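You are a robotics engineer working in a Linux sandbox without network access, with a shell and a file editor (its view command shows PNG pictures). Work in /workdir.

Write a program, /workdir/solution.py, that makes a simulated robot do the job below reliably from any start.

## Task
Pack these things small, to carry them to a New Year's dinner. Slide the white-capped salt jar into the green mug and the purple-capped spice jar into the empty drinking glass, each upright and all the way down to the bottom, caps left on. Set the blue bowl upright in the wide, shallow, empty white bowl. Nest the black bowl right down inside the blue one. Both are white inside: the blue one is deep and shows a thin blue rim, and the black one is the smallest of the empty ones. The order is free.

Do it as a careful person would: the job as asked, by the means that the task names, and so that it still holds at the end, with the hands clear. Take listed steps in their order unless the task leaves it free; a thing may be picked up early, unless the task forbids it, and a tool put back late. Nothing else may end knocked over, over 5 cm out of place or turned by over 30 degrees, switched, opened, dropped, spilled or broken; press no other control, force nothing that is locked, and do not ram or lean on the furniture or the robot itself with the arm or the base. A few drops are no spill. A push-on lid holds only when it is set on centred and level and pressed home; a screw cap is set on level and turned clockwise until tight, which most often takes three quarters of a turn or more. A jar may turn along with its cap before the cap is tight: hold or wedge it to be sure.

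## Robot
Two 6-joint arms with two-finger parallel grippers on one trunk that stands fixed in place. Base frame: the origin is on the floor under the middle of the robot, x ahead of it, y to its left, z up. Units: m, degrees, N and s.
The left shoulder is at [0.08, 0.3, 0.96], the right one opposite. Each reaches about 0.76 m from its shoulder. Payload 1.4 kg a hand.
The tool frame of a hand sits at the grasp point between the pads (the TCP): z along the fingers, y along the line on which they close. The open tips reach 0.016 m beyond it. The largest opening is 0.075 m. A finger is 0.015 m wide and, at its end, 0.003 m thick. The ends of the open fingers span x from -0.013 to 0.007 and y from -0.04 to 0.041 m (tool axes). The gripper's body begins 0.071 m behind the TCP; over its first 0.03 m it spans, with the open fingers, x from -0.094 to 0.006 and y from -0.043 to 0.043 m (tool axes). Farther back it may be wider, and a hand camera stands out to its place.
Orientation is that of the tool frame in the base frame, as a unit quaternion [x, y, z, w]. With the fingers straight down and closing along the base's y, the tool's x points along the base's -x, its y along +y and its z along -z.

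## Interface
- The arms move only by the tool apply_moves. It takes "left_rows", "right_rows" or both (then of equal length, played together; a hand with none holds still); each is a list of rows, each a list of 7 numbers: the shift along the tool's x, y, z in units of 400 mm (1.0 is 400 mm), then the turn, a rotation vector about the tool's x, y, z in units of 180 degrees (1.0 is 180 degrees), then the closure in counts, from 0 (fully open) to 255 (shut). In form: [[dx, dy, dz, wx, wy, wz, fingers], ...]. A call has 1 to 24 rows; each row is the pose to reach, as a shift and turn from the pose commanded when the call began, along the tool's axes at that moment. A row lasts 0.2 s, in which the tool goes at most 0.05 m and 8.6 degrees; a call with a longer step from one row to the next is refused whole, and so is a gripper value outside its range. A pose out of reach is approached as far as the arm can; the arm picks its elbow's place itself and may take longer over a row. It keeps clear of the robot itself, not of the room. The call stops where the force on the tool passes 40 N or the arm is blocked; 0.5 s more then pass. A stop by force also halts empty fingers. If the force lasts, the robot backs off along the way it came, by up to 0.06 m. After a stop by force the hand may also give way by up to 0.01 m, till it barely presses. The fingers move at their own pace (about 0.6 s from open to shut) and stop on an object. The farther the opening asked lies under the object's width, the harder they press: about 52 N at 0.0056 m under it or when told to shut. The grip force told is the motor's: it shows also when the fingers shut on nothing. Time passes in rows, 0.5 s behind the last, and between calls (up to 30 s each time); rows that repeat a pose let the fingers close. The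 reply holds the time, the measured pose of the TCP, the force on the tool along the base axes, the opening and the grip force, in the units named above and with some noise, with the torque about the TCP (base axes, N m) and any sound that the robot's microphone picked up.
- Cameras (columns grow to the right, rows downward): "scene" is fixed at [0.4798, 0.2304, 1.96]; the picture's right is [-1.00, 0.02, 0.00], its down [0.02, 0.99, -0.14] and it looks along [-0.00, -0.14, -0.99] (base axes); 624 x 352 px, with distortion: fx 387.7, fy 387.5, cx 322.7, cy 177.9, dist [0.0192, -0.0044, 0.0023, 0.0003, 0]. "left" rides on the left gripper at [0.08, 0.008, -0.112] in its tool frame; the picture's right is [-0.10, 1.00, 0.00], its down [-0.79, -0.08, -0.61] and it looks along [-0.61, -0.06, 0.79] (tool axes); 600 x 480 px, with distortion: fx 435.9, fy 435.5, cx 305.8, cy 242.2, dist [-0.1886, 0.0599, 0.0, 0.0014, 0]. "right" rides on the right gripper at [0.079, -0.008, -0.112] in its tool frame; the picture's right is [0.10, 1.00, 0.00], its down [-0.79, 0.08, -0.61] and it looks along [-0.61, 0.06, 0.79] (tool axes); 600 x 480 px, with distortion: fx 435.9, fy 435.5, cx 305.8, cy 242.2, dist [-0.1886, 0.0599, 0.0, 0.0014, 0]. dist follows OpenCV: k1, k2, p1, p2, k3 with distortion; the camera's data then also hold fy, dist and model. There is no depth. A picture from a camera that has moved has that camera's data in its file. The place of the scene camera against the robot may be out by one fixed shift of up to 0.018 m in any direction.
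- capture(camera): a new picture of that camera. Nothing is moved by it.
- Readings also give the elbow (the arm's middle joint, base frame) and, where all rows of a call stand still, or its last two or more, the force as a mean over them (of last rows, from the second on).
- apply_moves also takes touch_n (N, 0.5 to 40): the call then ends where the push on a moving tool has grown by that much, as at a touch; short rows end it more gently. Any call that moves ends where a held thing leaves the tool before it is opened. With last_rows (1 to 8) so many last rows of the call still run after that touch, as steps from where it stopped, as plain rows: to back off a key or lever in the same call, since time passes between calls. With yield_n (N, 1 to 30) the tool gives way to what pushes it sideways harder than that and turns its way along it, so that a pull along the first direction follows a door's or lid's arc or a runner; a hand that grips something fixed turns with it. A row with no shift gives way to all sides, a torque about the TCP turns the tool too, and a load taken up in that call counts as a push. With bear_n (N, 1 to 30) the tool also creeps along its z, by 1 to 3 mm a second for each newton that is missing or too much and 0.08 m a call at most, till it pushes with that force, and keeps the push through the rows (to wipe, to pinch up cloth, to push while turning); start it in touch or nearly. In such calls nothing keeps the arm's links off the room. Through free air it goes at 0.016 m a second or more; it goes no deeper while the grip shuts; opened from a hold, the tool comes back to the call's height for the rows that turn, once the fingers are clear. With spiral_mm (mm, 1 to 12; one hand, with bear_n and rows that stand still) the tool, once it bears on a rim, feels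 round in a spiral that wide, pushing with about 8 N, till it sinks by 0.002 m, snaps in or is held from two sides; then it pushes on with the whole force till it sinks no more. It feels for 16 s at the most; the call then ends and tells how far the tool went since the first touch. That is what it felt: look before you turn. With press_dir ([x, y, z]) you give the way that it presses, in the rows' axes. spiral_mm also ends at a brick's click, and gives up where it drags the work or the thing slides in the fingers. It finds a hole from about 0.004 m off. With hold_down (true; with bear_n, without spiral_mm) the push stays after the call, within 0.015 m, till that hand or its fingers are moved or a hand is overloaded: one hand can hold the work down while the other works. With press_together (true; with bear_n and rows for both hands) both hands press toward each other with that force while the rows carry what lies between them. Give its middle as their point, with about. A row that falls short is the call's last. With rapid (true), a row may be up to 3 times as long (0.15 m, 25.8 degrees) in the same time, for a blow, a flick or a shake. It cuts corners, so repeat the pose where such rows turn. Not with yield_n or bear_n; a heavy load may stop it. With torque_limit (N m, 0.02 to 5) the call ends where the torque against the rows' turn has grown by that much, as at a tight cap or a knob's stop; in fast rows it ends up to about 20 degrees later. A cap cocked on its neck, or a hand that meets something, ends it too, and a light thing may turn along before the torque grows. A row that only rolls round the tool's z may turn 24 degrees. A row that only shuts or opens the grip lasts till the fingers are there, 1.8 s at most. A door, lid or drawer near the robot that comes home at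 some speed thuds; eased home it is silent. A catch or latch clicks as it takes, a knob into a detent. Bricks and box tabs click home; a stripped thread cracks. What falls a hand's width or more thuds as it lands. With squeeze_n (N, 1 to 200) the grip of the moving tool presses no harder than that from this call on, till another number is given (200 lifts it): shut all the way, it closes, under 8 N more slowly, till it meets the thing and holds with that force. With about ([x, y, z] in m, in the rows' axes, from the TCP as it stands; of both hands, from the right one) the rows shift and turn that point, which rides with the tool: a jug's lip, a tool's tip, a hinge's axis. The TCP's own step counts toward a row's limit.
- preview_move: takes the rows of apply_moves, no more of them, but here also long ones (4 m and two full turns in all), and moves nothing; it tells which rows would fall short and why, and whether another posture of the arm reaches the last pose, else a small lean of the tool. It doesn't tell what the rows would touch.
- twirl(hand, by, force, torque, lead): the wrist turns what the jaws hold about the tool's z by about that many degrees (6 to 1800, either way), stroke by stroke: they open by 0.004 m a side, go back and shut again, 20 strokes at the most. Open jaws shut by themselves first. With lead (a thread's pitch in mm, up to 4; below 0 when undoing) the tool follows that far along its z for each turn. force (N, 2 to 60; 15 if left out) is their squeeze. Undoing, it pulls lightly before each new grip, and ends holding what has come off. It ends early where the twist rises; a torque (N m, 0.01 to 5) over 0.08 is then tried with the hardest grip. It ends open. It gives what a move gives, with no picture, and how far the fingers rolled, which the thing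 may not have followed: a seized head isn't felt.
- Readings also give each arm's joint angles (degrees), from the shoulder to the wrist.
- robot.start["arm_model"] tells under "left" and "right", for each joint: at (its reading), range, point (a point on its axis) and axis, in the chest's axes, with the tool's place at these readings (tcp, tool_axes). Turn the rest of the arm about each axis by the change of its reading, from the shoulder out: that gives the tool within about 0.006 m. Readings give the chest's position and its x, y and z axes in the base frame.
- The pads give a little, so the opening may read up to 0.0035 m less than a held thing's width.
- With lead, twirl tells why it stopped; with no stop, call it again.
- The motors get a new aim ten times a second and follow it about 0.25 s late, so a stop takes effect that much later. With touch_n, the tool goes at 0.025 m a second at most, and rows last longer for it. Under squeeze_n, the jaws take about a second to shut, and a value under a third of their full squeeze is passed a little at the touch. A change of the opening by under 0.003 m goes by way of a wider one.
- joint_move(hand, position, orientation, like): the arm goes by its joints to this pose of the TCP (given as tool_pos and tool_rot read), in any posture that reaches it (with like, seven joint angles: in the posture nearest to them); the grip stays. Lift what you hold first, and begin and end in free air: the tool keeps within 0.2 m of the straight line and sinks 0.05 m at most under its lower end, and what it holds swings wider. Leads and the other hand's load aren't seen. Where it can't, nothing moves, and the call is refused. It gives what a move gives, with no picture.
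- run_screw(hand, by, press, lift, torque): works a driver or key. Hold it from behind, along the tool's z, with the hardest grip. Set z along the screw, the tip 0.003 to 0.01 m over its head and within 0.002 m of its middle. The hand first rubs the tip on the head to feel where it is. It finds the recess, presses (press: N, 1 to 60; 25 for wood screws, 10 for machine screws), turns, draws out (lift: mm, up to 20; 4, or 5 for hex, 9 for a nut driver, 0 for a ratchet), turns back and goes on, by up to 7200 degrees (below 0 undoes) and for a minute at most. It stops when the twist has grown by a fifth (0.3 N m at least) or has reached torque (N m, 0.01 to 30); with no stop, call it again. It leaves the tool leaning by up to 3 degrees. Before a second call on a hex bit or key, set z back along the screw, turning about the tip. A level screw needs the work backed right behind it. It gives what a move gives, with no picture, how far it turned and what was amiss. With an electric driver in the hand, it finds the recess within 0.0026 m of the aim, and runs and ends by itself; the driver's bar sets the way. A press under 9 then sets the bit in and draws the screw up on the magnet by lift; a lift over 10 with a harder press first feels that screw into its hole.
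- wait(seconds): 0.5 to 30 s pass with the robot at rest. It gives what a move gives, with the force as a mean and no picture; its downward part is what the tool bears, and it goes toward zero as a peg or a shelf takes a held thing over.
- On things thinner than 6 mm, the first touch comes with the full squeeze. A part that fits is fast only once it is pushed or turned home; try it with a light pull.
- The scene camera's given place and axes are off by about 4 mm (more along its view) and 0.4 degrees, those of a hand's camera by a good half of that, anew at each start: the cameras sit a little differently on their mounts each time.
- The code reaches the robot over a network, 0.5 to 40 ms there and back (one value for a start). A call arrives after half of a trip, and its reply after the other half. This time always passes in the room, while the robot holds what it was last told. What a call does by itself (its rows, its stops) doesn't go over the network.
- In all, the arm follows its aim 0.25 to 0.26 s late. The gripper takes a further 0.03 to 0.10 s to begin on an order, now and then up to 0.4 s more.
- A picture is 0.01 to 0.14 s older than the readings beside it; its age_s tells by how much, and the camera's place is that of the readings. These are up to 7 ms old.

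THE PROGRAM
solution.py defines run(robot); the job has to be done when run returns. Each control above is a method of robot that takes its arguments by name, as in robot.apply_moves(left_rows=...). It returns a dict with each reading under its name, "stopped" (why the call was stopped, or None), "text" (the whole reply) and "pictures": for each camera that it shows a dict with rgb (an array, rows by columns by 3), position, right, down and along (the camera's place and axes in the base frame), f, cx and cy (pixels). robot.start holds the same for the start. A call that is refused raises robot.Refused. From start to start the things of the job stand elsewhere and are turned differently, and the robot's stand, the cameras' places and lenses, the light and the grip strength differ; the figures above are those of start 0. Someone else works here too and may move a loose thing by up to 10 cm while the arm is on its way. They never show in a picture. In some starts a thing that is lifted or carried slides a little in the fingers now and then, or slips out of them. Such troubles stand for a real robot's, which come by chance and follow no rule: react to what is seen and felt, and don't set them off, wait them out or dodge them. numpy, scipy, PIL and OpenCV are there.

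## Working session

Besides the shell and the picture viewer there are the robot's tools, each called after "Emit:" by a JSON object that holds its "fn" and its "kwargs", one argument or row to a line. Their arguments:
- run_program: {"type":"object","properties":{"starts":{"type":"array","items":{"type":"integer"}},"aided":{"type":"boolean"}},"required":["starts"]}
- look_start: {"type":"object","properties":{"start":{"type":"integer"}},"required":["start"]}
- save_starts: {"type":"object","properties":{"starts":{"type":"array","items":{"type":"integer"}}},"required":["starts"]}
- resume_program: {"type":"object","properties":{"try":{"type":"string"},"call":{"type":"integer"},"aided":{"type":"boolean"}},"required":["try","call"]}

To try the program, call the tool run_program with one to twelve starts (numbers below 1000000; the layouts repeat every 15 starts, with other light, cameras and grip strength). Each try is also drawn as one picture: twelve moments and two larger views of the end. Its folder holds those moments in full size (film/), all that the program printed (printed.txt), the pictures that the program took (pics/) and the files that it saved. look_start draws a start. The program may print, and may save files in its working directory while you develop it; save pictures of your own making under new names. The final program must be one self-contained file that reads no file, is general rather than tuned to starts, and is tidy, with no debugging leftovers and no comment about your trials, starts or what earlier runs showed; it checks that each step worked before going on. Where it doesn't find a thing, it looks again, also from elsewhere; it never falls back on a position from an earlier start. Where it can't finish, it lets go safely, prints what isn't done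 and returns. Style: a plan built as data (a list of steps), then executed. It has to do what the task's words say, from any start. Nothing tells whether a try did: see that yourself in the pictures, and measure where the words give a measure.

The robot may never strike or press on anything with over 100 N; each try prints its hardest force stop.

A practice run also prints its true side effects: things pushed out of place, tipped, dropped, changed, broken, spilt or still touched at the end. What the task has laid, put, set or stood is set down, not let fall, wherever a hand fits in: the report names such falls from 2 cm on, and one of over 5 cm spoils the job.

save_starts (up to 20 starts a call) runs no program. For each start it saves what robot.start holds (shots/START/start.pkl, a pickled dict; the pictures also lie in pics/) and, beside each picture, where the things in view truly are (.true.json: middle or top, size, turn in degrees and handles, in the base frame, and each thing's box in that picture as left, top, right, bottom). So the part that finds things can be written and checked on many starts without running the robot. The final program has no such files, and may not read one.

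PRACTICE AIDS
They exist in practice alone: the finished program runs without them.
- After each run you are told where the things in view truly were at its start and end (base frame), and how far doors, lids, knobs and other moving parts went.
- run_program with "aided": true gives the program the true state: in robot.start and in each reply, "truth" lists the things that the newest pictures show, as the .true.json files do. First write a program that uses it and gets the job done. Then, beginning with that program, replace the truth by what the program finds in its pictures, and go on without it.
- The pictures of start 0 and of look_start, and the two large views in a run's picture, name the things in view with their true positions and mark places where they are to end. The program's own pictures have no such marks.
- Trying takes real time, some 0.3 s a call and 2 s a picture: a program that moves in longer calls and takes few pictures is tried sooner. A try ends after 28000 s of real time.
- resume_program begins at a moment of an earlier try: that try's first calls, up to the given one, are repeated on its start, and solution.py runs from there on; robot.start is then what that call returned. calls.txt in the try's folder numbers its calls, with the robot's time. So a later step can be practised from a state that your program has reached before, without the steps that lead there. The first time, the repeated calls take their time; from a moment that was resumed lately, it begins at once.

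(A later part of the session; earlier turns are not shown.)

View /workdir/view/m.png

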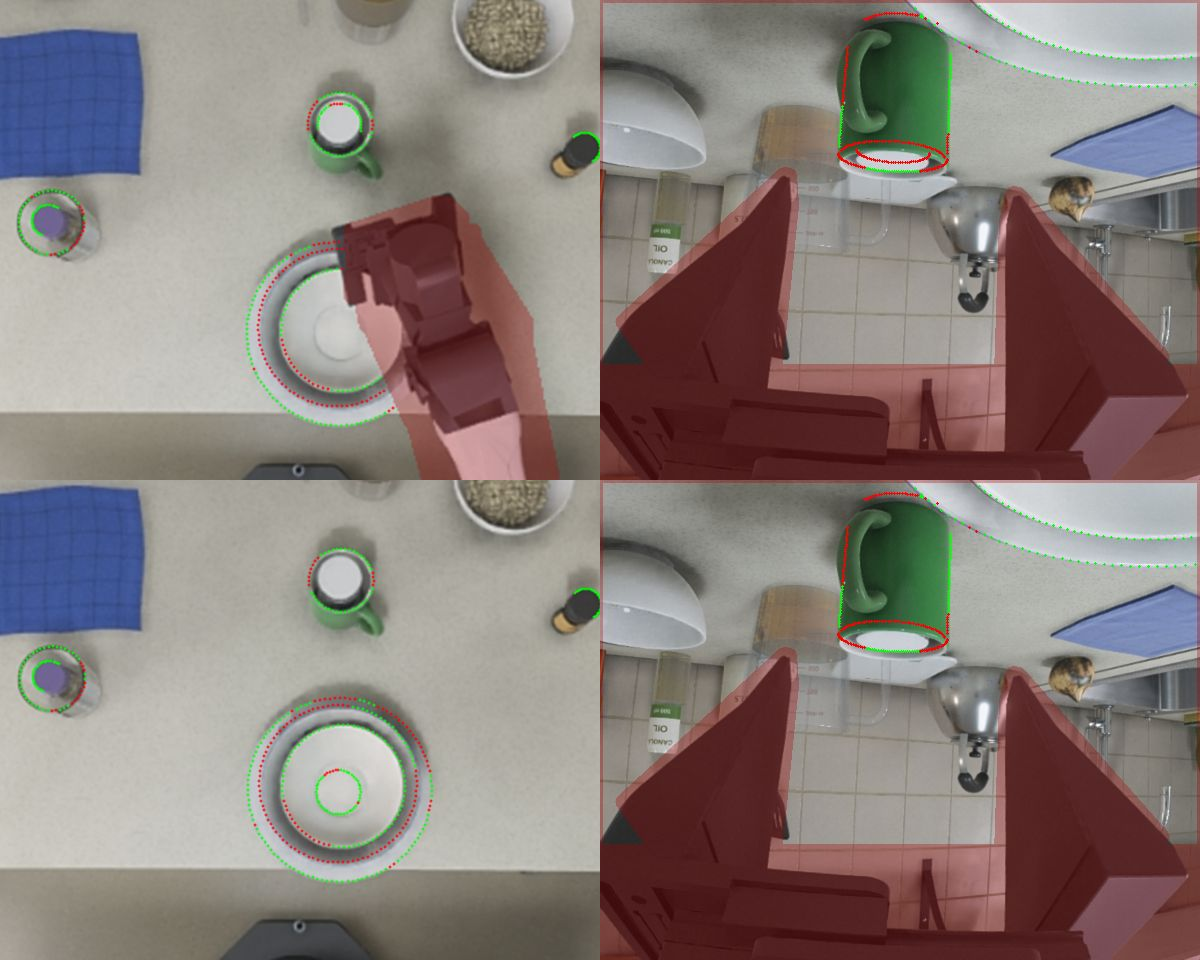

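```bash
cd /workdir && sed -n 330,615p src/p2_vision.py
```

```text
        return self.found / max(self.total, 24) > max(0.5, other.found / max(other.shown, 1) + 0.2)

    @property
    def denies(self):
        return self.shown >= 16 and self.found < 0.22 * self.shown


def spread(*slack):
    """The covariance of parts that are each uncertain by so much."""
    return np.diag(np.square(slack))


STILL = spread(*[1e-5] * 6)
ON_COUNTER = spread(.02, .02, .0005, .002, .002, .001)


def fit(views, view_spread, things, thing_spreads, reaches):
    """Moves views and things till the things' edges lie on those of the pictures.

    The spreads are the covariances of their twists: one for all views, and one for each thing.
    reaches gives the search width in pixels for each round.
    """
    starts = [thing.pose for thing in things]
    stiffness = np.linalg.inv(block_diag(view_spread, *thing_spreads))
    state = np.concatenate([view.guess.twist_to(view.pose) for view in views] + [np.zeros(6)] * len(things))
    for reach in reaches:
        slopes, offsets = edge_equations(views, things, reach)
        step = np.zeros(len(state))
        for _ in range(5):
            weights = 1 / (1 + ((offsets - slopes @ step) / (0.3 * reach))**2)**2
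            step = np.linalg.solve(slopes.T @ (weights[:, None] * slopes) + stiffness,
                                   slopes.T @ (weights * offsets) - stiffness @ state)
        state += step
        twists = state.reshape(-1, 6)
        for view, twist in zip(views, twists):
            view.pose = view.guess.twisted(twist)
        for thing, start, twist in zip(things, starts, twists[len(views):]):
            thing.pose = start.twisted(twist)


def edge_equations(views, things, reach):
    """One linear equation in the twists of views and things for each edge sample that is found."""
    count = len(views) + len(things)
    all_slopes, all_offsets = [np.zeros((0, 6 * count))], [np.zeros(0)]
    for v, view in enumerate(views):
        for t, thing in enumerate(things, len(views)):
            for edge in thing.samples(view):
                pixels, normals = view.edge_pixels(edge)
                offsets, found = view.edge_offsets(edge.cue, pixels, normals, reach)
                found &= view.shows(pixels)
                points, pixels, normals = edge.points[found], pixels[found], normals[found]
                nudged = view.project(points[:, None] + 1e-5 * np.eye(3))
                pull = dot(nudged - pixels[:, None], normals[:, None]) / 1e-5
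                slopes = np.zeros((len(points), count, 6))
                slopes[:, v] = -np.hstack([pull, np.cross(points - view.pose.p, pull)])
                slopes[:, t] = np.hstack([pull, np.cross(points - thing.pose.p, pull)])
                all_slopes.append(slopes.reshape(len(points), 6 * count))
                all_offsets.append(offsets[found])
    return np.vstack(all_slopes), np.concatenate(all_offsets)


def aim_roughly(view, things):
    """Turns a view whose axes may be several degrees out onto the things that it shows."""
    steps = np.arange(-75, 76, 3)
    shifts = np.stack(np.meshgrid(steps, steps), -1).reshape(-1, 2)
    options = []
    for roll in np.radians(np.arange(-6, 6.1, 2)):
        view.pose = Pose(view.guess.p, view.guess.R @ turn([0, 0, roll]))
        match = np.zeros(len(shifts))
        for edge in (edge for thing in things for edge in thing.samples(view)):
            pixels, normals = view.edge_pixels(edge)
            match += view.match(edge.cue, pixels[::2] + shifts[:, None], normals[::2], 2.2)
        right, down = shifts[match.argmax()] / view.focal
        options.append((match.max(), view.pose.R @ turn([down, -right, 0])))
    view.pose = Pose(view.guess.p, max(options, key=lambda option: option[0])[1])


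def search(score, anchor, pose, slack, margin=0.03):
    """The best pose, with its score, among those that differ from pose by a twist of the anchor.

    The twist is in the anchor's axes and about as large as slack. score takes a row of poses and a
    length by which to blur the pictures, and gives up to 1 for each pose. A new pose has to beat
    the given one by margin.
    """
    chance = np.random.default_rng(0)
    relative = anchor.inverse().times(pose)
    middle, cloud = np.zeros(6), np.eye(6)
    for blur in (0.003, 0.003, 0.002, 0.0015, 0.001, 0.0007, 0.0005):
        draws = chance.multivariate_normal(middle, cloud, 1500)
        twists = draws * slack
        poses = anchor.times(Pose(twists[:, :3], turn(twists[:, 3:]))).times(relative)
        order = np.argsort(0.004 * dot(draws, draws) - score(poses, blur))
        middle, cloud = draws[order[:8]].mean(0), 1.5 * np.cov(draws[order[:30]].T)
    before, after = score(row_of([pose, poses.at(order[0])]), 0.001)
    return (poses.at(order[0]), after) if after > before + margin else (pose, before)


def edge_score(views, thing):
    """A score for poses of the thing: how well its edges match the views."""
    edges = [(view, edge.cue, (edge.points - thing.foot) @ thing.pose.R, *view.edge_pixels(edge))
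             for view in views for edge in thing.samples(view)]

    def score(poses, blur):
        total, count = np.zeros(len(poses.p)), 1
        for view, cue, points, pixels, normals in edges:
            shown = view.shows(pixels)
            count += shown.sum()
            total += view.match(cue, view.project(poses.to_base(points[shown])), normals[shown],
                                view.blur_for(thing, blur))
        return total / count

    return score


def refine(views, thing):
    """Fits a thing, whose pose is only roughly known, to views that stay as they are."""
    slack = np.array([.005, .005, .004, .03, .03, .12] if thing.is_jar else [.006, .006, .007, .12, .12, .12])
    for view in views:
        view.guess = view.pose
    fit(views[:1], STILL, [thing], [spread(*slack * [2, 2, .2, .5, .5, 1])], (4, 3, 2))
    thing.pose = search(edge_score(views, thing), Pose(thing.middle, np.eye(3)), thing.pose, slack)[0]
    fit(views, block_diag(*[STILL] * len(views)), [thing], [spread(*slack)], (5, 3, 2))


def evidence(views, thing):
    """How much a scene view and a hand's view speak for a thing's pose."""
    above, close = (view.support(thing) for view in views)
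    if close.denies or above.found + close.found < 40:
        return 0.0
    usual = 0.38 if thing.lies else 0.45
    return sum(weight * (support.found - usual * support.shown) for weight, support in ((2, above), (1, close)))


class Imprint:
    """The pattern on the near side of a jar's label, by which it is recognised in later views."""

    def __init__(self, view, jar):
        eye = (view.pose.p - jar.foot) @ jar.pose.R
        around = jar.radius * level(heading_of(eye) + np.arcsin(np.linspace(-0.8, 0.8, 25)))
        points = (around + np.arange(0.025, 0.052, 0.0015)[:, None, None] * UP).reshape(-1, 3)
        self.view, self.jar, self.cue = view, copy(jar), jar.shape.edges[-1].cue
        self.points = points[view.shows(view.project(jar.pose.to_base(points)))]

    def pattern(self, view, poses, blur):
        pixels = view.project(poses.to_base(self.points))
        return sample(view.channel(self.cue, self.view.blur_for(self.jar, blur)), pixels), view.shows(pixels)

    def likeness(self, view, poses, blur):
        """The correlation with the pattern that the view shows, for each pose of the jar."""
        patterns, shown = self.pattern(view, poses, blur)
        pair = [patterns, self.pattern(self.view, self.jar.pose, blur)[0]]
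        count = shown.sum(-1, keepdims=True) + 1
        pair = [unit((one - dot(one, shown)[..., None] / count) * shown) for one in pair]
        return dot(*pair)


# The part of the counter that is searched, as a grid.
CELL = 0.002
AREA = np.stack(np.meshgrid(np.arange(0.3, 0.92, CELL), np.arange(-0.7, 0.7, CELL), [COUNTER],
                            indexing="ij"), -1)[:, :, 0]


def ring_places(view, name):
    """The feet on the counter at which a thing's top ring is seen, and how clearly."""
    shape = SHAPES[name]
    ring = shape.mark
    pixels = view.project(AREA + ring.height * UP)
    image, shown = sample(view.channel(ring.cue, 0.8), pixels), view.shows(pixels)
    width = max(1.5 * (view.pose.p[2] - COUNTER) / view.focal[0] / CELL, 1.5)

    def moved(layer, shift):
        matrix = np.float32([[1, 0, -shift[1]], [0, 1, -shift[0]]])
        return cv2.warpAffine(layer, matrix, layer.shape[::-1], borderMode=cv2.BORDER_REPLICATE)

    score = np.zeros(image.shape, np.float32)
    directions = level(np.arange(32) * np.pi / 16)
    for outward in directions:
        inside, outside = moved(image, -width * outward), moved(image, width * outward)
        along = width * np.cross(UP, outward)
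        against = np.abs(moved(image, along) - moved(image, -along))
        if ring.cue.line:
            strength = np.maximum(image - np.maximum(inside, outside) - against / 4, 0) * shown
        else:
            strength = np.maximum(inside - outside - against, 0) * shown
        vote = strength / (strength + ring.cue.strong / 2) / len(directions)
        score += moved(vote, ring.radius / CELL * outward)
    peaks = (score == cv2.dilate(score, np.ones((11, 11)))) & (score > shape.score)
    return AREA[peaks], score[peaks]


def attitudes(thing):
    """The ways in which a fallen thing may rest, with its middle over the origin."""
    for tilt in np.radians([0, 70, 90] if thing.is_jar else [0, 15, 28, 40, 52, 62]):
        count = max(int(28 * np.sin(tilt)), 1)
        for R in turn(tilt * level(np.arange(count) * 2 * np.pi / count)):
            lowest = (thing.skin() @ R[2]).min()
            yield Pose((COUNTER - lowest) * UP - flat(R[:, 2]) * thing.height / 2, R)


def fallen_things(view, name, near):
    """The likeliest poses, as things, in which a view from above shows a fallen thing near a point."""
    steps = np.arange(-0.18, 0.181, 0.004)
    shifts = np.stack(np.meshgrid(steps, steps, [0.0]), -1).reshape(-1, 3)
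    bare = copy(view)
    bare.solids = []
    options = []
    for pose in attitudes(Thing.standing(name, near)):
        guess = Thing(name, pose.shifted(flat(near)))
        moves = (view.project(guess.top + shifts) - view.project(guess.top))[:, None]
        edges = list(guess.samples(bare))[:None if guess.is_jar else 1]
        match = 0
        for edge in edges:
            pixels, normals = view.edge_pixels(edge)
            match += view.match(edge.cue, pixels + moves, normals, 1.2)
        match = match / (sum(len(edge.points) for edge in edges) + 1) - 2 * dot(shifts, shifts)
        options.append((match.max(), Thing(name, guess.pose.shifted(shifts[match.argmax()]))))
    chosen = []
    for _, guess in sorted(options, key=lambda option: -option[0]):
        if all(np.linalg.norm(guess.top - other.top) + np.linalg.norm(guess.foot - other.foot) > 0.04
               for other in chosen):
            chosen.append(guess)
    return chosen[:5]


def disc(thing, inner, outer, height):
    """Points between two radii about the thing's axis."""
    radii = np.linspace(inner, outer, 7)[:, None, None]
    return thing.pose.to_base((radii * level(np.arange(24) * np.pi / 12)).reshape(-1, 3) + height * UP)


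def looks_right(view, thing):
    """Whether the thing's inside is as bright as it should be, unlike a filled one's, and a mug is green."""
    inside = -view.values(DARK, disc(thing, 0, 0.7 * thing.radius, 0.85 * thing.height))
    around = -view.values(DARK, disc(thing, 1.3 * thing.radius, 1.3 * thing.radius + 0.03, thing.height / 2))
    if np.isnan(inside).all() or np.isnan(around).all():
        return False
    if thing.name == "mug":
        green = [view.values(GREEN, disc(thing, thing.radius, 0.072, height)) for height in (0.03, 0.075)]
        if np.sum(np.nan_to_num(green) > GREEN.strong) < 8:
            return False
    low, high = thing.shape.shade
    return low < np.nanmedian(inside) / np.nanpercentile(around, 60) < high


def sightings(view, name, others, near=None):
    """The likeliest places, as things, at which a thing stands free on the counter; those near a point count more."""
    feet, scores = ring_places(view, name)
    if near is not None:
        scores -= 0.1 * np.maximum(np.linalg.norm(flat(feet - near), axis=-1) / SHAPES[name].mark.radius - 6, 0)
    options = []
    for index in np.argsort(-scores):
        thing = Thing.standing(name, feet[index])
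        outline = thing.pose.to_base(thing.skin())
        clear = all(other.distance(outline).min() > -0.012 and not other.holds(thing) for other in others)
        if clear and len(options) < 3 and looks_right(view, thing):
            fit([view], STILL, [thing], [ON_COUNTER], (4, 3, 2))
            options.append((scores[index] + view.support(thing).worth, thing))
    return [thing for _, thing in sorted(options, key=lambda option: -option[0])]


def handle_of(view, mug):
    """The mug's handle, as an upright cylinder where most green stands out from the mug."""
    headings = np.radians(np.arange(0, 360, 6))
    spots = [Thing.standing("handle", mug.foot + 0.06 * level(heading)) for heading in headings]
    arch = [(0.05, 0.082), (0.06, 0.08), (0.068, 0.072), (0.073, 0.055), (0.066, 0.035)]
    points = np.array([mug.foot + out * level(headings) + up * UP for out, up in arch])
    beside = ~mug.hides(points.reshape(-1, 3), view.pose.p).reshape(points.shape[:2])
    behind = points + 0.02 * unit(points - view.pose.p)
    beside &= ~mug.hides(behind.reshape(-1, 3), 2 * mug.top - view.pose.p).reshape(points.shape[:2])
    green = np.nan_to_num(view.values(GREEN, points))
    return spots[np.argmax(np.where(beside, green, 0.3 * green).sum(0))]


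def counter_edge(view, things):
    """How far ahead the counter begins: the nearest line across before which the colour changes."""
    feet = np.array([thing.foot for thing in things])
    ahead = np.arange(feet[:, 0].min() - 0.03, 0.2, -CELL)
    across = np.arange(feet[:, 1].min() - 0.1, feet[:, 1].max() + 0.05, 0.004)
    points = np.stack(np.meshgrid(ahead, across, [COUNTER], indexing="ij"), -1)[:, :, 0]
    colours = np.stack([view.values(cue, points) / cue.strong for cue in (DARK, BLUE)], -1)
    for thing in things:
        colours[thing.hides(points.reshape(-1, 3), view.pose.p).reshape(points.shape[:2])] = np.nan
    change = np.nan_to_num(np.linalg.norm(colours[4:] - colours[:-4], axis=-1))
    strength = np.percentile(change, 60, axis=1)
    first = np.argmax(strength > min(0.5 * strength.max(), 0.6))
    return ahead[2 + first + np.argmax(strength[first:first + 4])]
```

```bash
cd /workdir && cp dev/final_v2.py solution.py && md5sum solution.py && wc -l solution.py src/*.py
```

```text
099dc405f525fe26f785dffc1a29edbe  solution.py
  2011 solution.py
   213 src/p1_base.py
   615 src/p2_vision.py
   265 src/p3_hand.py
   297 src/p4_room.py
   258 src/p5_plan.py
   363 src/p6_job.py
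  4022 total
```

```bash
cd /workdir && cat src/p1_base.py src/p6_job.py
```

```text
"""Packs two jars into a mug and a glass, and nests three bowls.

Every thing of the job is a solid of revolution. The program finds them by
their rims and outlines, calibrates both arms and the scene camera against
them, and then works through PLAN. Each step is planned against reach and
clearance, steered by fresh pictures, and checked before the next one begins.
Units are metres and radians, unless a name or docstring says degrees.
"""
from collections import namedtuple
from contextlib import contextmanager, suppress
from copy import copy
from functools import cached_property, lru_cache, partial
from itertools import product
from operator import attrgetter, itemgetter

import cv2
import numpy as np
from scipy.linalg import block_diag
from scipy.spatial.transform import Rotation

COUNTER = 0.914
UP = np.array([0.0, 0.0, 1.0])
FULL_OPENING = 0.075


class Trouble(Exception):
    """A step can't go on as it was planned."""


# What ends a step: a trouble, or a picture or pose from which nothing can be reckoned.
SETBACKS = (Trouble, ValueError, IndexError)


# ---------------------------------------------------------------- geometry

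def unit(v):
    return v / (np.linalg.norm(v, axis=-1, keepdims=True) + 1e-12)


def dot(a, b):
    return (a * b).sum(-1)


def turn(rotvec):
    return Rotation.from_rotvec(rotvec).as_matrix()


def turn_between(r_from, r_to):
    """The rotation vector, in base axes, that takes r_from to r_to."""
    return Rotation.from_matrix(r_to @ np.swapaxes(r_from, -1, -2)).as_rotvec()


def turn_onto(a, b):
    """The shortest rotation that takes the direction a to b."""
    normal = np.cross(a, b)
    return turn(unit(normal) * np.arctan2(np.linalg.norm(normal, axis=-1), dot(a, b))[..., None])


def level(heading):
    """The level direction with this heading."""
    heading = np.asarray(heading, float)
    return np.stack([np.cos(heading), np.sin(heading), 0 * heading], -1)


def heading_of(v):
    return np.arctan2(v[..., 1], v[..., 0])


def flat(v):
    return v * [1, 1, 0]


def tool_axes(heading, pitch, roll=0.0):
    """Tool axes with the fingers pitched from straight down toward a heading."""
    angles = np.stack(np.broadcast_arrays(heading, np.pi - pitch, roll), -1)
    return Rotation.from_euler("ZYZ", angles).as_matrix()


def axes_of(*columns):
    u, _, vt = np.linalg.svd(np.array(columns, float).T)
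    return u @ vt


def swing(point, origins, axes):
    """The twists at a point, as columns, of turns about axes (rows) through origins."""
    return np.vstack([np.cross(axes, point - origins).T, np.transpose(axes)])


def slide(axes):
    """The twists, as columns, of shifts along axes (rows)."""
    return np.vstack([np.transpose(axes), np.zeros((3, len(axes)))])


class Pose(namedtuple("Pose", "p R")):
    """A place and its axes (columns of R), or a whole row of them."""

    def to_base(self, points):
        return self.p[..., None, :] + points @ np.swapaxes(self.R, -1, -2)

    def times(self, other):
        return Pose(self.p + (self.R @ other.p[..., None])[..., 0], self.R @ other.R)

    def inverse(self):
        return Pose(-self.p @ self.R, self.R.T)

    def shifted(self, shift):
        return Pose(self.p + shift, self.R)

    def twisted(self, twist):
        """Shifted by twist[:3] and turned on the spot by twist[3:]."""
        return Pose(self.p + twist[..., :3], turn(twist[..., 3:]) @ self.R)

    def turned_about(self, point, rotation):
        return Pose(point + rotation @ (self.p - point), rotation @ self.R)

    def twist_to(self, other):
        return np.concatenate([other.p - self.p, turn_between(self.R, other.R)], -1)

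    def near(self, other, within):
        """Whether the other pose is within this distance, and turned by less than ten times as much."""
        twist = self.twist_to(other)
        return np.linalg.norm(twist[:3]) < within and np.linalg.norm(twist[3:]) < 10 * within

    def at(self, index):
        return Pose(self.p[index], self.R[index])


def row_of(poses):
    """Joins single poses and rows of poses into one row."""
    return Pose(np.concatenate([np.reshape(pose.p, (-1, 3)) for pose in poses]),
                np.concatenate([np.reshape(pose.R, (-1, 3, 3)) for pose in poses]))


def straight(poses, step=0.012, angle=np.radians(4)):
    """A closely spaced row of poses along straight legs through the given ones."""
    legs = [poses[0]]
    for a, b in zip(poses, poses[1:]):
        twist = a.twist_to(b)
        count = int(max(np.linalg.norm(twist[:3]) / step, np.linalg.norm(twist[3:]) / angle)) + 1
        legs.append(a.twisted(np.linspace(0, 1, count + 1)[1:, None] * twist))
    return row_of(legs)


class Chain:
    """Closed-form kinematics of one arm, with its lengths taken from the arm model.

    The joints are heading, shoulder (from upright), elbow bend, wrist bend,
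    side bend and roll.
    """

    def __init__(self, model, chest):
        point = np.array(model["point"]) + chest
        roll_axis = unit(np.array(model["axis"][6]))
        crossing = point[6] + roll_axis * dot(point[5] - point[6], roll_axis)
        tool = Pose(np.array(model["tcp"]) + chest, axes_of(*model["tool_axes"]))
        self.base = np.r_[point[0, :2], point[1, 2]]
        self.offset = np.linalg.norm(point[1] - self.base)
        self.upper = np.linalg.norm(point[3] - point[1])
        self.fore = np.linalg.norm(point[4] - point[3])
        self.link = np.linalg.norm(crossing - point[4])
        self.crossing = (crossing - tool.p) @ tool.R
        real = [0, 1, 3, 4, 5, 6]
        span = np.radians(np.array(model["range"])[real] - np.array(model["at"])[real, None])
        self.limits = self.joints(tool)[0][:, None] + span
        self.limits[0] = np.radians([-120, 120])

    def joints(self, pose, bend=0.0):
        """The joint angles for a pose, and how far the arm could stretch beyond it.

        The elbow keeps at least this bend, even if the tool falls short for it.
        """
        crossing = pose.p + pose.R @ self.crossing
        heading = heading_of(crossing - self.base)
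        out, left = level(heading), level(heading + np.pi / 2)
        z = pose.R[..., 2]
        side = np.arcsin(np.clip(dot(z, left), -1, 1))
        slope = np.arctan2(dot(z, out), z[..., 2]) % (2 * np.pi)
        link = np.sin(slope)[..., None] * out + np.cos(slope)[..., None] * UP
        wrist = crossing - self.link * link - self.base
        ahead, above = dot(wrist, out) - self.offset, wrist[..., 2]
        stretch = np.hypot(ahead, above)
        cosine = (stretch**2 - self.upper**2 - self.fore**2) / (2 * self.upper * self.fore)
        elbow = np.arccos(np.clip(cosine, -1, np.cos(bend)))
        shoulder = np.arctan2(ahead, above) - np.arctan2(
            self.fore * np.sin(elbow), self.upper + self.fore * np.cos(elbow))
        x = np.cross(left, link)
        roll = np.arctan2(dot(pose.R[..., 0], np.cross(z, x)), dot(pose.R[..., 0], x))
        angles = np.stack([heading, shoulder, elbow, slope - shoulder - elbow, side, roll], -1)
        return angles, self.upper + self.fore - stretch

    def place(self, angles):
        """The tool's pose, and a point on each joint's axis with that axis."""
        out, left = level(angles[..., 0]), level(angles[..., 0] + np.pi / 2)
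        slopes = np.cumsum(angles[..., 1:4], -1)
        points = [self.base + 0 * out, self.base + self.offset * out]
        for index, length in enumerate((self.upper, self.fore, self.link)):
            slope = slopes[..., index, None]
            link = np.sin(slope) * out + np.cos(slope) * UP
            points.append(points[-1] + length * link)
        side, roll = angles[..., 4, None], angles[..., 5, None]
        z = np.cos(side) * link + np.sin(side) * left
        unrolled = np.cross(left, link)
        x = np.cos(roll) * unrolled + np.sin(roll) * np.cross(z, unrolled)
        R = np.stack([x, np.cross(z, x), z], -1)
        axes = np.stack([UP + 0 * out, left, left, left, -unrolled, z], -2)
        return Pose(points[-1] - R @ self.crossing, R), np.stack(points + points[-1:], -2), axes

    def spare(self, pose, offsets):
        """What is left of the reach and the joints' ranges, in metres; below 0 is out of reach."""
        angles, stretch = self.joints(pose)
        angles = angles - offsets
        room = np.minimum(angles - self.limits[:, 0], self.limits[:, 1] - angles)
        return np.minimum(stretch, 0.15 * room.min(-1))


# ------------------------------------------------------------------ skills

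CARRYING_SPEED = 0.12
FREE_SPEED = 0.2
# How far a lifted thing may turn in the fingers and still be safe to carry.
MOST_DROOP = np.radians(12)


def rise(hand):
    """Brings a hand up from in front of the counter, keeping back from its edge."""
    back = hand.pose.shifted([-0.03, 0, 0.02])
    hand.through(back, back.shifted(0.115 * UP), speed=FREE_SPEED)
    place = np.array([0.33, hand.pose.p[1], 1.16])
    hand.follow(hand.path_by_joints(Pose(place, tool_axes(hand.bearing(place), np.radians(32)))), FREE_SPEED)


def parking(hand):
    """A pose beside the counter's working area, out of the scene camera's way."""
    return Pose(np.array([0.22, 0.46 * hand.outward, 1.16]), tool_axes(hand.outward * np.pi / 4, np.pi / 4))


def travel(room, hand, goal, gap=0.035):
    hand.follow(route(room, hand, goal, gap), CARRYING_SPEED if hand.held else FREE_SPEED)


def park(room, hand):
    if not hand.pose.near(parking(hand), 0.04):
        travel(room, hand, parking(hand))


def step_back(room, hand):
    """Brings a hand out of a narrow place after a trouble, and parks it if it is empty."""
    for _ in range(4):
        try:
            if not hand.held:
                hand.set_opening(min(hand.opening + 0.015, FULL_OPENING))
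            hand.back_out()
            if not hand.held:
                park(room, hand)
                hand.set_opening(FULL_OPENING)
            return
        except SETBACKS:
            hand.way_out = [hand.drawn_back()]
    raise Trouble(f"the {hand.side} arm doesn't get free")


@contextmanager
def guarded(room, hand):
    """Ends what the hand does at a setback, and has it step back."""
    try:
        yield
    except SETBACKS as setback:
        print(setback)
        step_back(room, hand)


def go_to_view(room, hand, point, pitch, roll=0, swerve=0):
    """Brings a hand to where its camera sees the point, with angles in degrees; tells whether it could."""
    pose = viewpoint(room, hand, point, *np.radians([pitch, hand.outward * roll, hand.outward * swerve]))
    if pose:
        with guarded(room, hand):
            travel(room, hand, pose)
            hand.play(np.zeros((2, 6)))
            return True
    return False


# What each hand looks at to find its errors: the nearest of some things, with pitch, roll and swerve.
SURVEY = [(("blue", "black"), 25, 0, 0), (("white",), 30, 80, 0), (("salt", "spice"), 50, 0, 20),
          (("mug",), 55, 0, -20), (("white",), 30, -80, 0), (("white",), 40, 0, 0)]


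def survey(room):
    """Takes pictures of the things with both hands."""
    shots = []
    for hand in room.hands:
        for names, *angles in SURVEY:
            things = [room.things[name] for name in names if name in room.things] or room.things.values()
            thing = min(things, key=lambda thing: np.linalg.norm(thing.foot - hand.chain.base))
            if go_to_view(room, hand, thing.middle, *angles):
                shots.append(room.shoot(hand))
        step_back(room, hand)
    return shots


def get_ready(room):
    """Finds the things, and the errors of arms and cameras."""
    for hand in room.hands:
        rise(hand)
        hand.follow(hand.path_by_joints(parking(hand)), FREE_SPEED)
    for _ in range(3):
        room.find_things()
        if not room.unseen:
            break
    if len(room.things) < 3:
        raise Trouble("too few of the things are in view")
    room.calibrate(survey(room))


def lookouts(room, name):
    """Points to look at, with pitch, roll and swerve: a thing's likeliest place, and then the whole counter."""
    for angles in [(40 if SHAPES[name].floor else 48, 0, 0), (30, 0, 30), (30, 0, -30)] * (name in room.things):
        yield room.things[name].middle, *angles
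    for aside in (0.0, 0.3, -0.3):
        yield np.array([0.6, aside, COUNTER + 0.04]), 35, 0, 0


def seek(room, name):
    """Looks for a thing from above and through the hands' cameras till its pose is sure."""
    above = room.shoot().view
    for point, *angles in lookouts(room, name):
        for hand in sorted(room.hands, key=lambda hand: np.linalg.norm(point - hand.chain.base)):
            if name in room.unseen and go_to_view(room, hand, point, *angles):
                room.look(hand)
                room.find_again(name, [above, room.views[1]], point)
                step_back(room, hand)


def watch(room, hand, thing):
    """Looks, and gives up the plan if anything has moved or the watched thing isn't at its place."""
    for name in room.look(hand, thing):
        raise Trouble(f"the {SHAPES[name].label} has moved")
    if thing and thing.name in room.unseen:
        room.find_again(thing.name, room.views, thing.foot)
        raise Trouble(f"the {thing.shape.label} isn't at its place")


def line_up(room, hand, watched, plan):
    """Brings the hand to the top of a way down that is planned anew after each look; returns the way."""
    path = route(room, hand, plan().poses.at(0), 0.02)
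    far = np.flatnonzero(np.linalg.norm(path.p - path.p[-1], axis=1) > 0.1)
    if len(far) > 5:
        hand.follow(path.at(slice(far[-1] + 1)), CARRYING_SPEED if hand.held else FREE_SPEED)
        watch(room, hand, watched)
    for looks in range(4):
        way = plan(staying=looks > 0)
        if way.merit < TIGHT / 3:
            raise Trouble(f"the {hand.side} hand has no room")
        if looks and hand.pose.near(way.poses.at(0), 0.005):
            break
        if not hand.pose.near(way.poses.at(0), 0.02):
            travel(room, hand, way.poses.at(0), 0.02)
        hand.settle(way.poses.at(0), 0.004)
        watch(room, hand, watched)
    return way.poses


def descend(hand, poses):
    """Goes down through poses in short steps, and gives up where the hand is held back."""
    steps = straight([hand.pose, *poses], 0.022, np.radians(8))
    for index in range(1, len(steps.p)):
        hand.way_out.insert(0, steps.at(index - 1))
        for _ in range(2):
            hand.through(steps.at(index), speed=0.04)
            if hand.pose.p[2] < steps.p[index, 2] + 0.011:
                break
        else:
            raise Trouble(f"the {hand.side} hand is held back on its way down")


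def pick(room, hand, thing, hold):
    """Takes hold of a thing and lifts it a little; puts it back if it has slid in the fingers."""
    container = room.container_of(thing)
    way = line_up(room, hand, thing, partial(way_down, room, hand, hold, thing, container, True))
    relative = thing.pose.inverse().times(way.at(3))
    hand.set_opening(picking_opening(thing, container))
    descend(hand, [way.at(2)])
    watch(room, hand, thing)
    grasp = thing.pose.times(relative)
    descend(hand, [grasp])
    hand.settle(grasp, 0.003)
    watch(room, hand, thing)
    grip = room.views[-1].pose.times(hand.mount.inverse()).inverse().times(thing.pose)
    if thing.is_jar:
        hand.imprint = Imprint(room.views[-1], thing)
        grip = between_pads(grip)
    hand.empty_sag = hand.sag
    hand.set_opening(0.0, squeeze_n=50)
    low, high = GRASPS[thing.name].widths
    if not low < hand.opening < high:
        raise Trouble(f"the fingers haven't taken the {thing.shape.label} well")
    hand.held, hand.grip, before = thing, grip, copy(thing)
    hand.way_out = [way.at(2), way.at(1)] + [way.at(0)] * bool(container)
    hand.back_out()
    room.look(hand)
    if np.linalg.norm(turn_between(grip.R, hand.grip.R)) > MOST_DROOP and not before.has_fallen:
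        print(f"the {thing.shape.label} has slid in the fingers")
        place(room, hand, before, container)


def between_pads(grip):
    """A jar's pose in tool axes once the closing fingers have centred it."""
    axis = grip.R[:, 2]
    gripped = grip.p - axis * dot(axis, grip.p)
    return grip.turned_about(gripped, turn_onto(axis, unit(axis * [1, 0, 1]))).shifted(gripped * [0, -1, 0])


def let_go(hand):
    """Opens the fingers just enough, and draws them off the thing."""
    thing, hand.held = hand.held, None
    hand.set_opening(GRASPS[thing.name].release)
    if not thing.is_jar:
        outward, slope = unit(flat(hand.pose.p - thing.foot)), wall_slope(thing)
        up_the_wall = np.cos(slope) * UP + np.sin(slope) * outward
        hand.way_out = [hand.pose.shifted(0.045 * up_the_wall - 0.002 * outward)]
    hand.back_out()
    hand.set_opening(FULL_OPENING)


def place(room, hand, rest, container):
    """Sets the held thing down in a container, or else on the counter in the pose of rest."""
    thing = hand.held

    def plan(staying=False):
        if container:
            rest.pose = Pose(floor_of(container), np.eye(3))
        elif not room.is_free(rest):
            raise Trouble(f"the place for the {thing.shape.label} is taken")
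        return way_down(room, hand, hand.grip.inverse(), rest, container, staying=staying)

    if gaps_at(room, hand, hand.pose) < 0:
        hand.through(hand.drawn_back())
    way = line_up(room, hand, container, plan)
    descend(hand, [way.at(1), way.at(2), way.at(3).shifted(0.012 * UP)])
    hand.set_down(way.at(3))
    thing.pose = Pose(flat(thing.foot) + rest.foot[2] * UP, rest.pose.R)
    let_go(hand)


def put_aside(room, hand):
    """Sets the held thing down on the free spot that the hand reaches best."""
    rests = [Thing.standing(hand.held.name, spot) for spot in room.free_spots(hand.held)]
    if rests:
        place(room, hand, max(rests, key=lambda rest: way_down(room, hand, hand.grip.inverse(), rest).merit), None)


def give_up(room, hand):
    """Lowers the held thing onto whatever is under it, and lets it go."""
    thing, start = hand.held, hand.pose
    height = thing.pose.to_base(thing.skin())[:, 2].min() - COUNTER
    with suppress(Trouble):
        hand.play(np.linspace(0, 1, 9)[1:, None] * np.r_[-height * start.R[2], 0, 0, 0], touch_n=8)
    hand.way_out = [start]
    if hand.held:
        let_go(hand)


def transfer(room, thing, move):
    """Makes a move, and ends with the hand empty and parked whatever comes of it."""
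    hand = move.hand
    with guarded(room, hand):
        pick(room, hand, thing, move.hold)
    to_goal = partial(place, rest=move.rest, container=move.container)
    for action in [to_goal] * 3 + [put_aside] * 2 + [give_up]:
        if hand.held:
            with guarded(room, hand):
                action(room, hand)
    room.unseen.add(thing.name)
    step_back(room, hand)


def draw_by_brim(hand, way):
    """Comes down a pulling way, pinches the white bowl's brim, draws it along and lets it go."""
    hand.set_opening(BRIM_OPENING)
    descend(hand, [way.at(1)])
    hand.settle(way.at(1))
    hand.way_out = [way.at(4), way.at(5)]
    hand.settle(way.at(2))
    hand.empty_sag = hand.sag
    hand.set_opening(0.0, squeeze_n=30)
    hand.through(way.at(3), speed=0.025)
    hand.settle(way.at(3), 0.004)
    hand.through(hand.pose, speed=0.025, unloading=True)
    hand.set_opening(BRIM_OPENING)


def pull(room, hand, axes):
    """Pulls the white bowl a little along the counter, with these tool axes, and sees how far it has come."""
    bowl = room.things["white"]
    with guarded(room, hand):
        way = line_up(room, hand, bowl, lambda staying=False: pulling_way(room, hand, bowl, axes))
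        before = bowl.foot
        with guarded(room, hand):
            draw_by_brim(hand, way)
            bowl.pose = bowl.pose.shifted(way.p[3] - way.p[2])
        room.unseen.add(bowl.name)
        step_back(room, hand)
        seek(room, bowl.name)
        room.leeway -= np.linalg.norm(bowl.foot - before)


# ----------------------------------------------------------------- the job

# A step puts a thing into a container; it may have to wait for another step.
Step = namedtuple("Step", "thing container after")
BLUE_IN_WHITE = Step("blue", "white", None)
PLAN = [
    Step("spice", "glass", None),
    BLUE_IN_WHITE,
    Step("black", "blue", BLUE_IN_WHITE),
    Step("salt", "mug", None),
]
PASSES = 3
ATTEMPTS = 5


def things_of(room, step):
    """The step's thing and container, which are sought if need be; None for one that isn't found."""
    for name in (step.container, step.thing):
        if name in room.unseen:
            seek(room, name)
    return [None if name in room.unseen else room.things[name] for name in (step.thing, step.container)]


def is_done(room, step):
    thing, container = things_of(room, step)
    return bool(thing and container and room.container_of(thing) is container
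                and thing.tilt < np.radians(8) and thing.foot[2] < floor_of(container)[2] + 0.008)


def carry_out(room, step):
    """Works at a step till it is done, or no way is left."""
    for _ in range(ATTEMPTS):
        if is_done(room, step) or {step.thing, step.container} & room.unseen:
            return
        thing, container = things_of(room, step)
        if set(room.contents(container)) - {thing}:
            return
        move = next_move(room, thing, container)
        if move.merit >= TIGHT:
            transfer(room, thing, move)
            room.look()
        elif grip := helpful_pull(room, thing, container):
            pull(room, *grip)
        else:
            return


def withdraw(room):
    """Lets go of whatever is still held, and takes that hand out of the way."""
    for hand in room.hands:
        if hand.held:
            with suppress(*SETBACKS):
                give_up(room, hand)
                step_back(room, hand)


def run(robot):
    room = Room(robot)
    open_steps = PLAN
    try:
        get_ready(room)
        for step in PLAN * PASSES:
            if not step.after or is_done(room, step.after):
                carry_out(room, step)
        open_steps = [step for step in PLAN if not is_done(room, step)]
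    except SETBACKS as setback:
        print(f"Giving up: {setback}")
        withdraw(room)
    for step in open_steps:
        print(f"Not done: the {SHAPES[step.thing].label} isn't seen in the {SHAPES[step.container].label}.")
```

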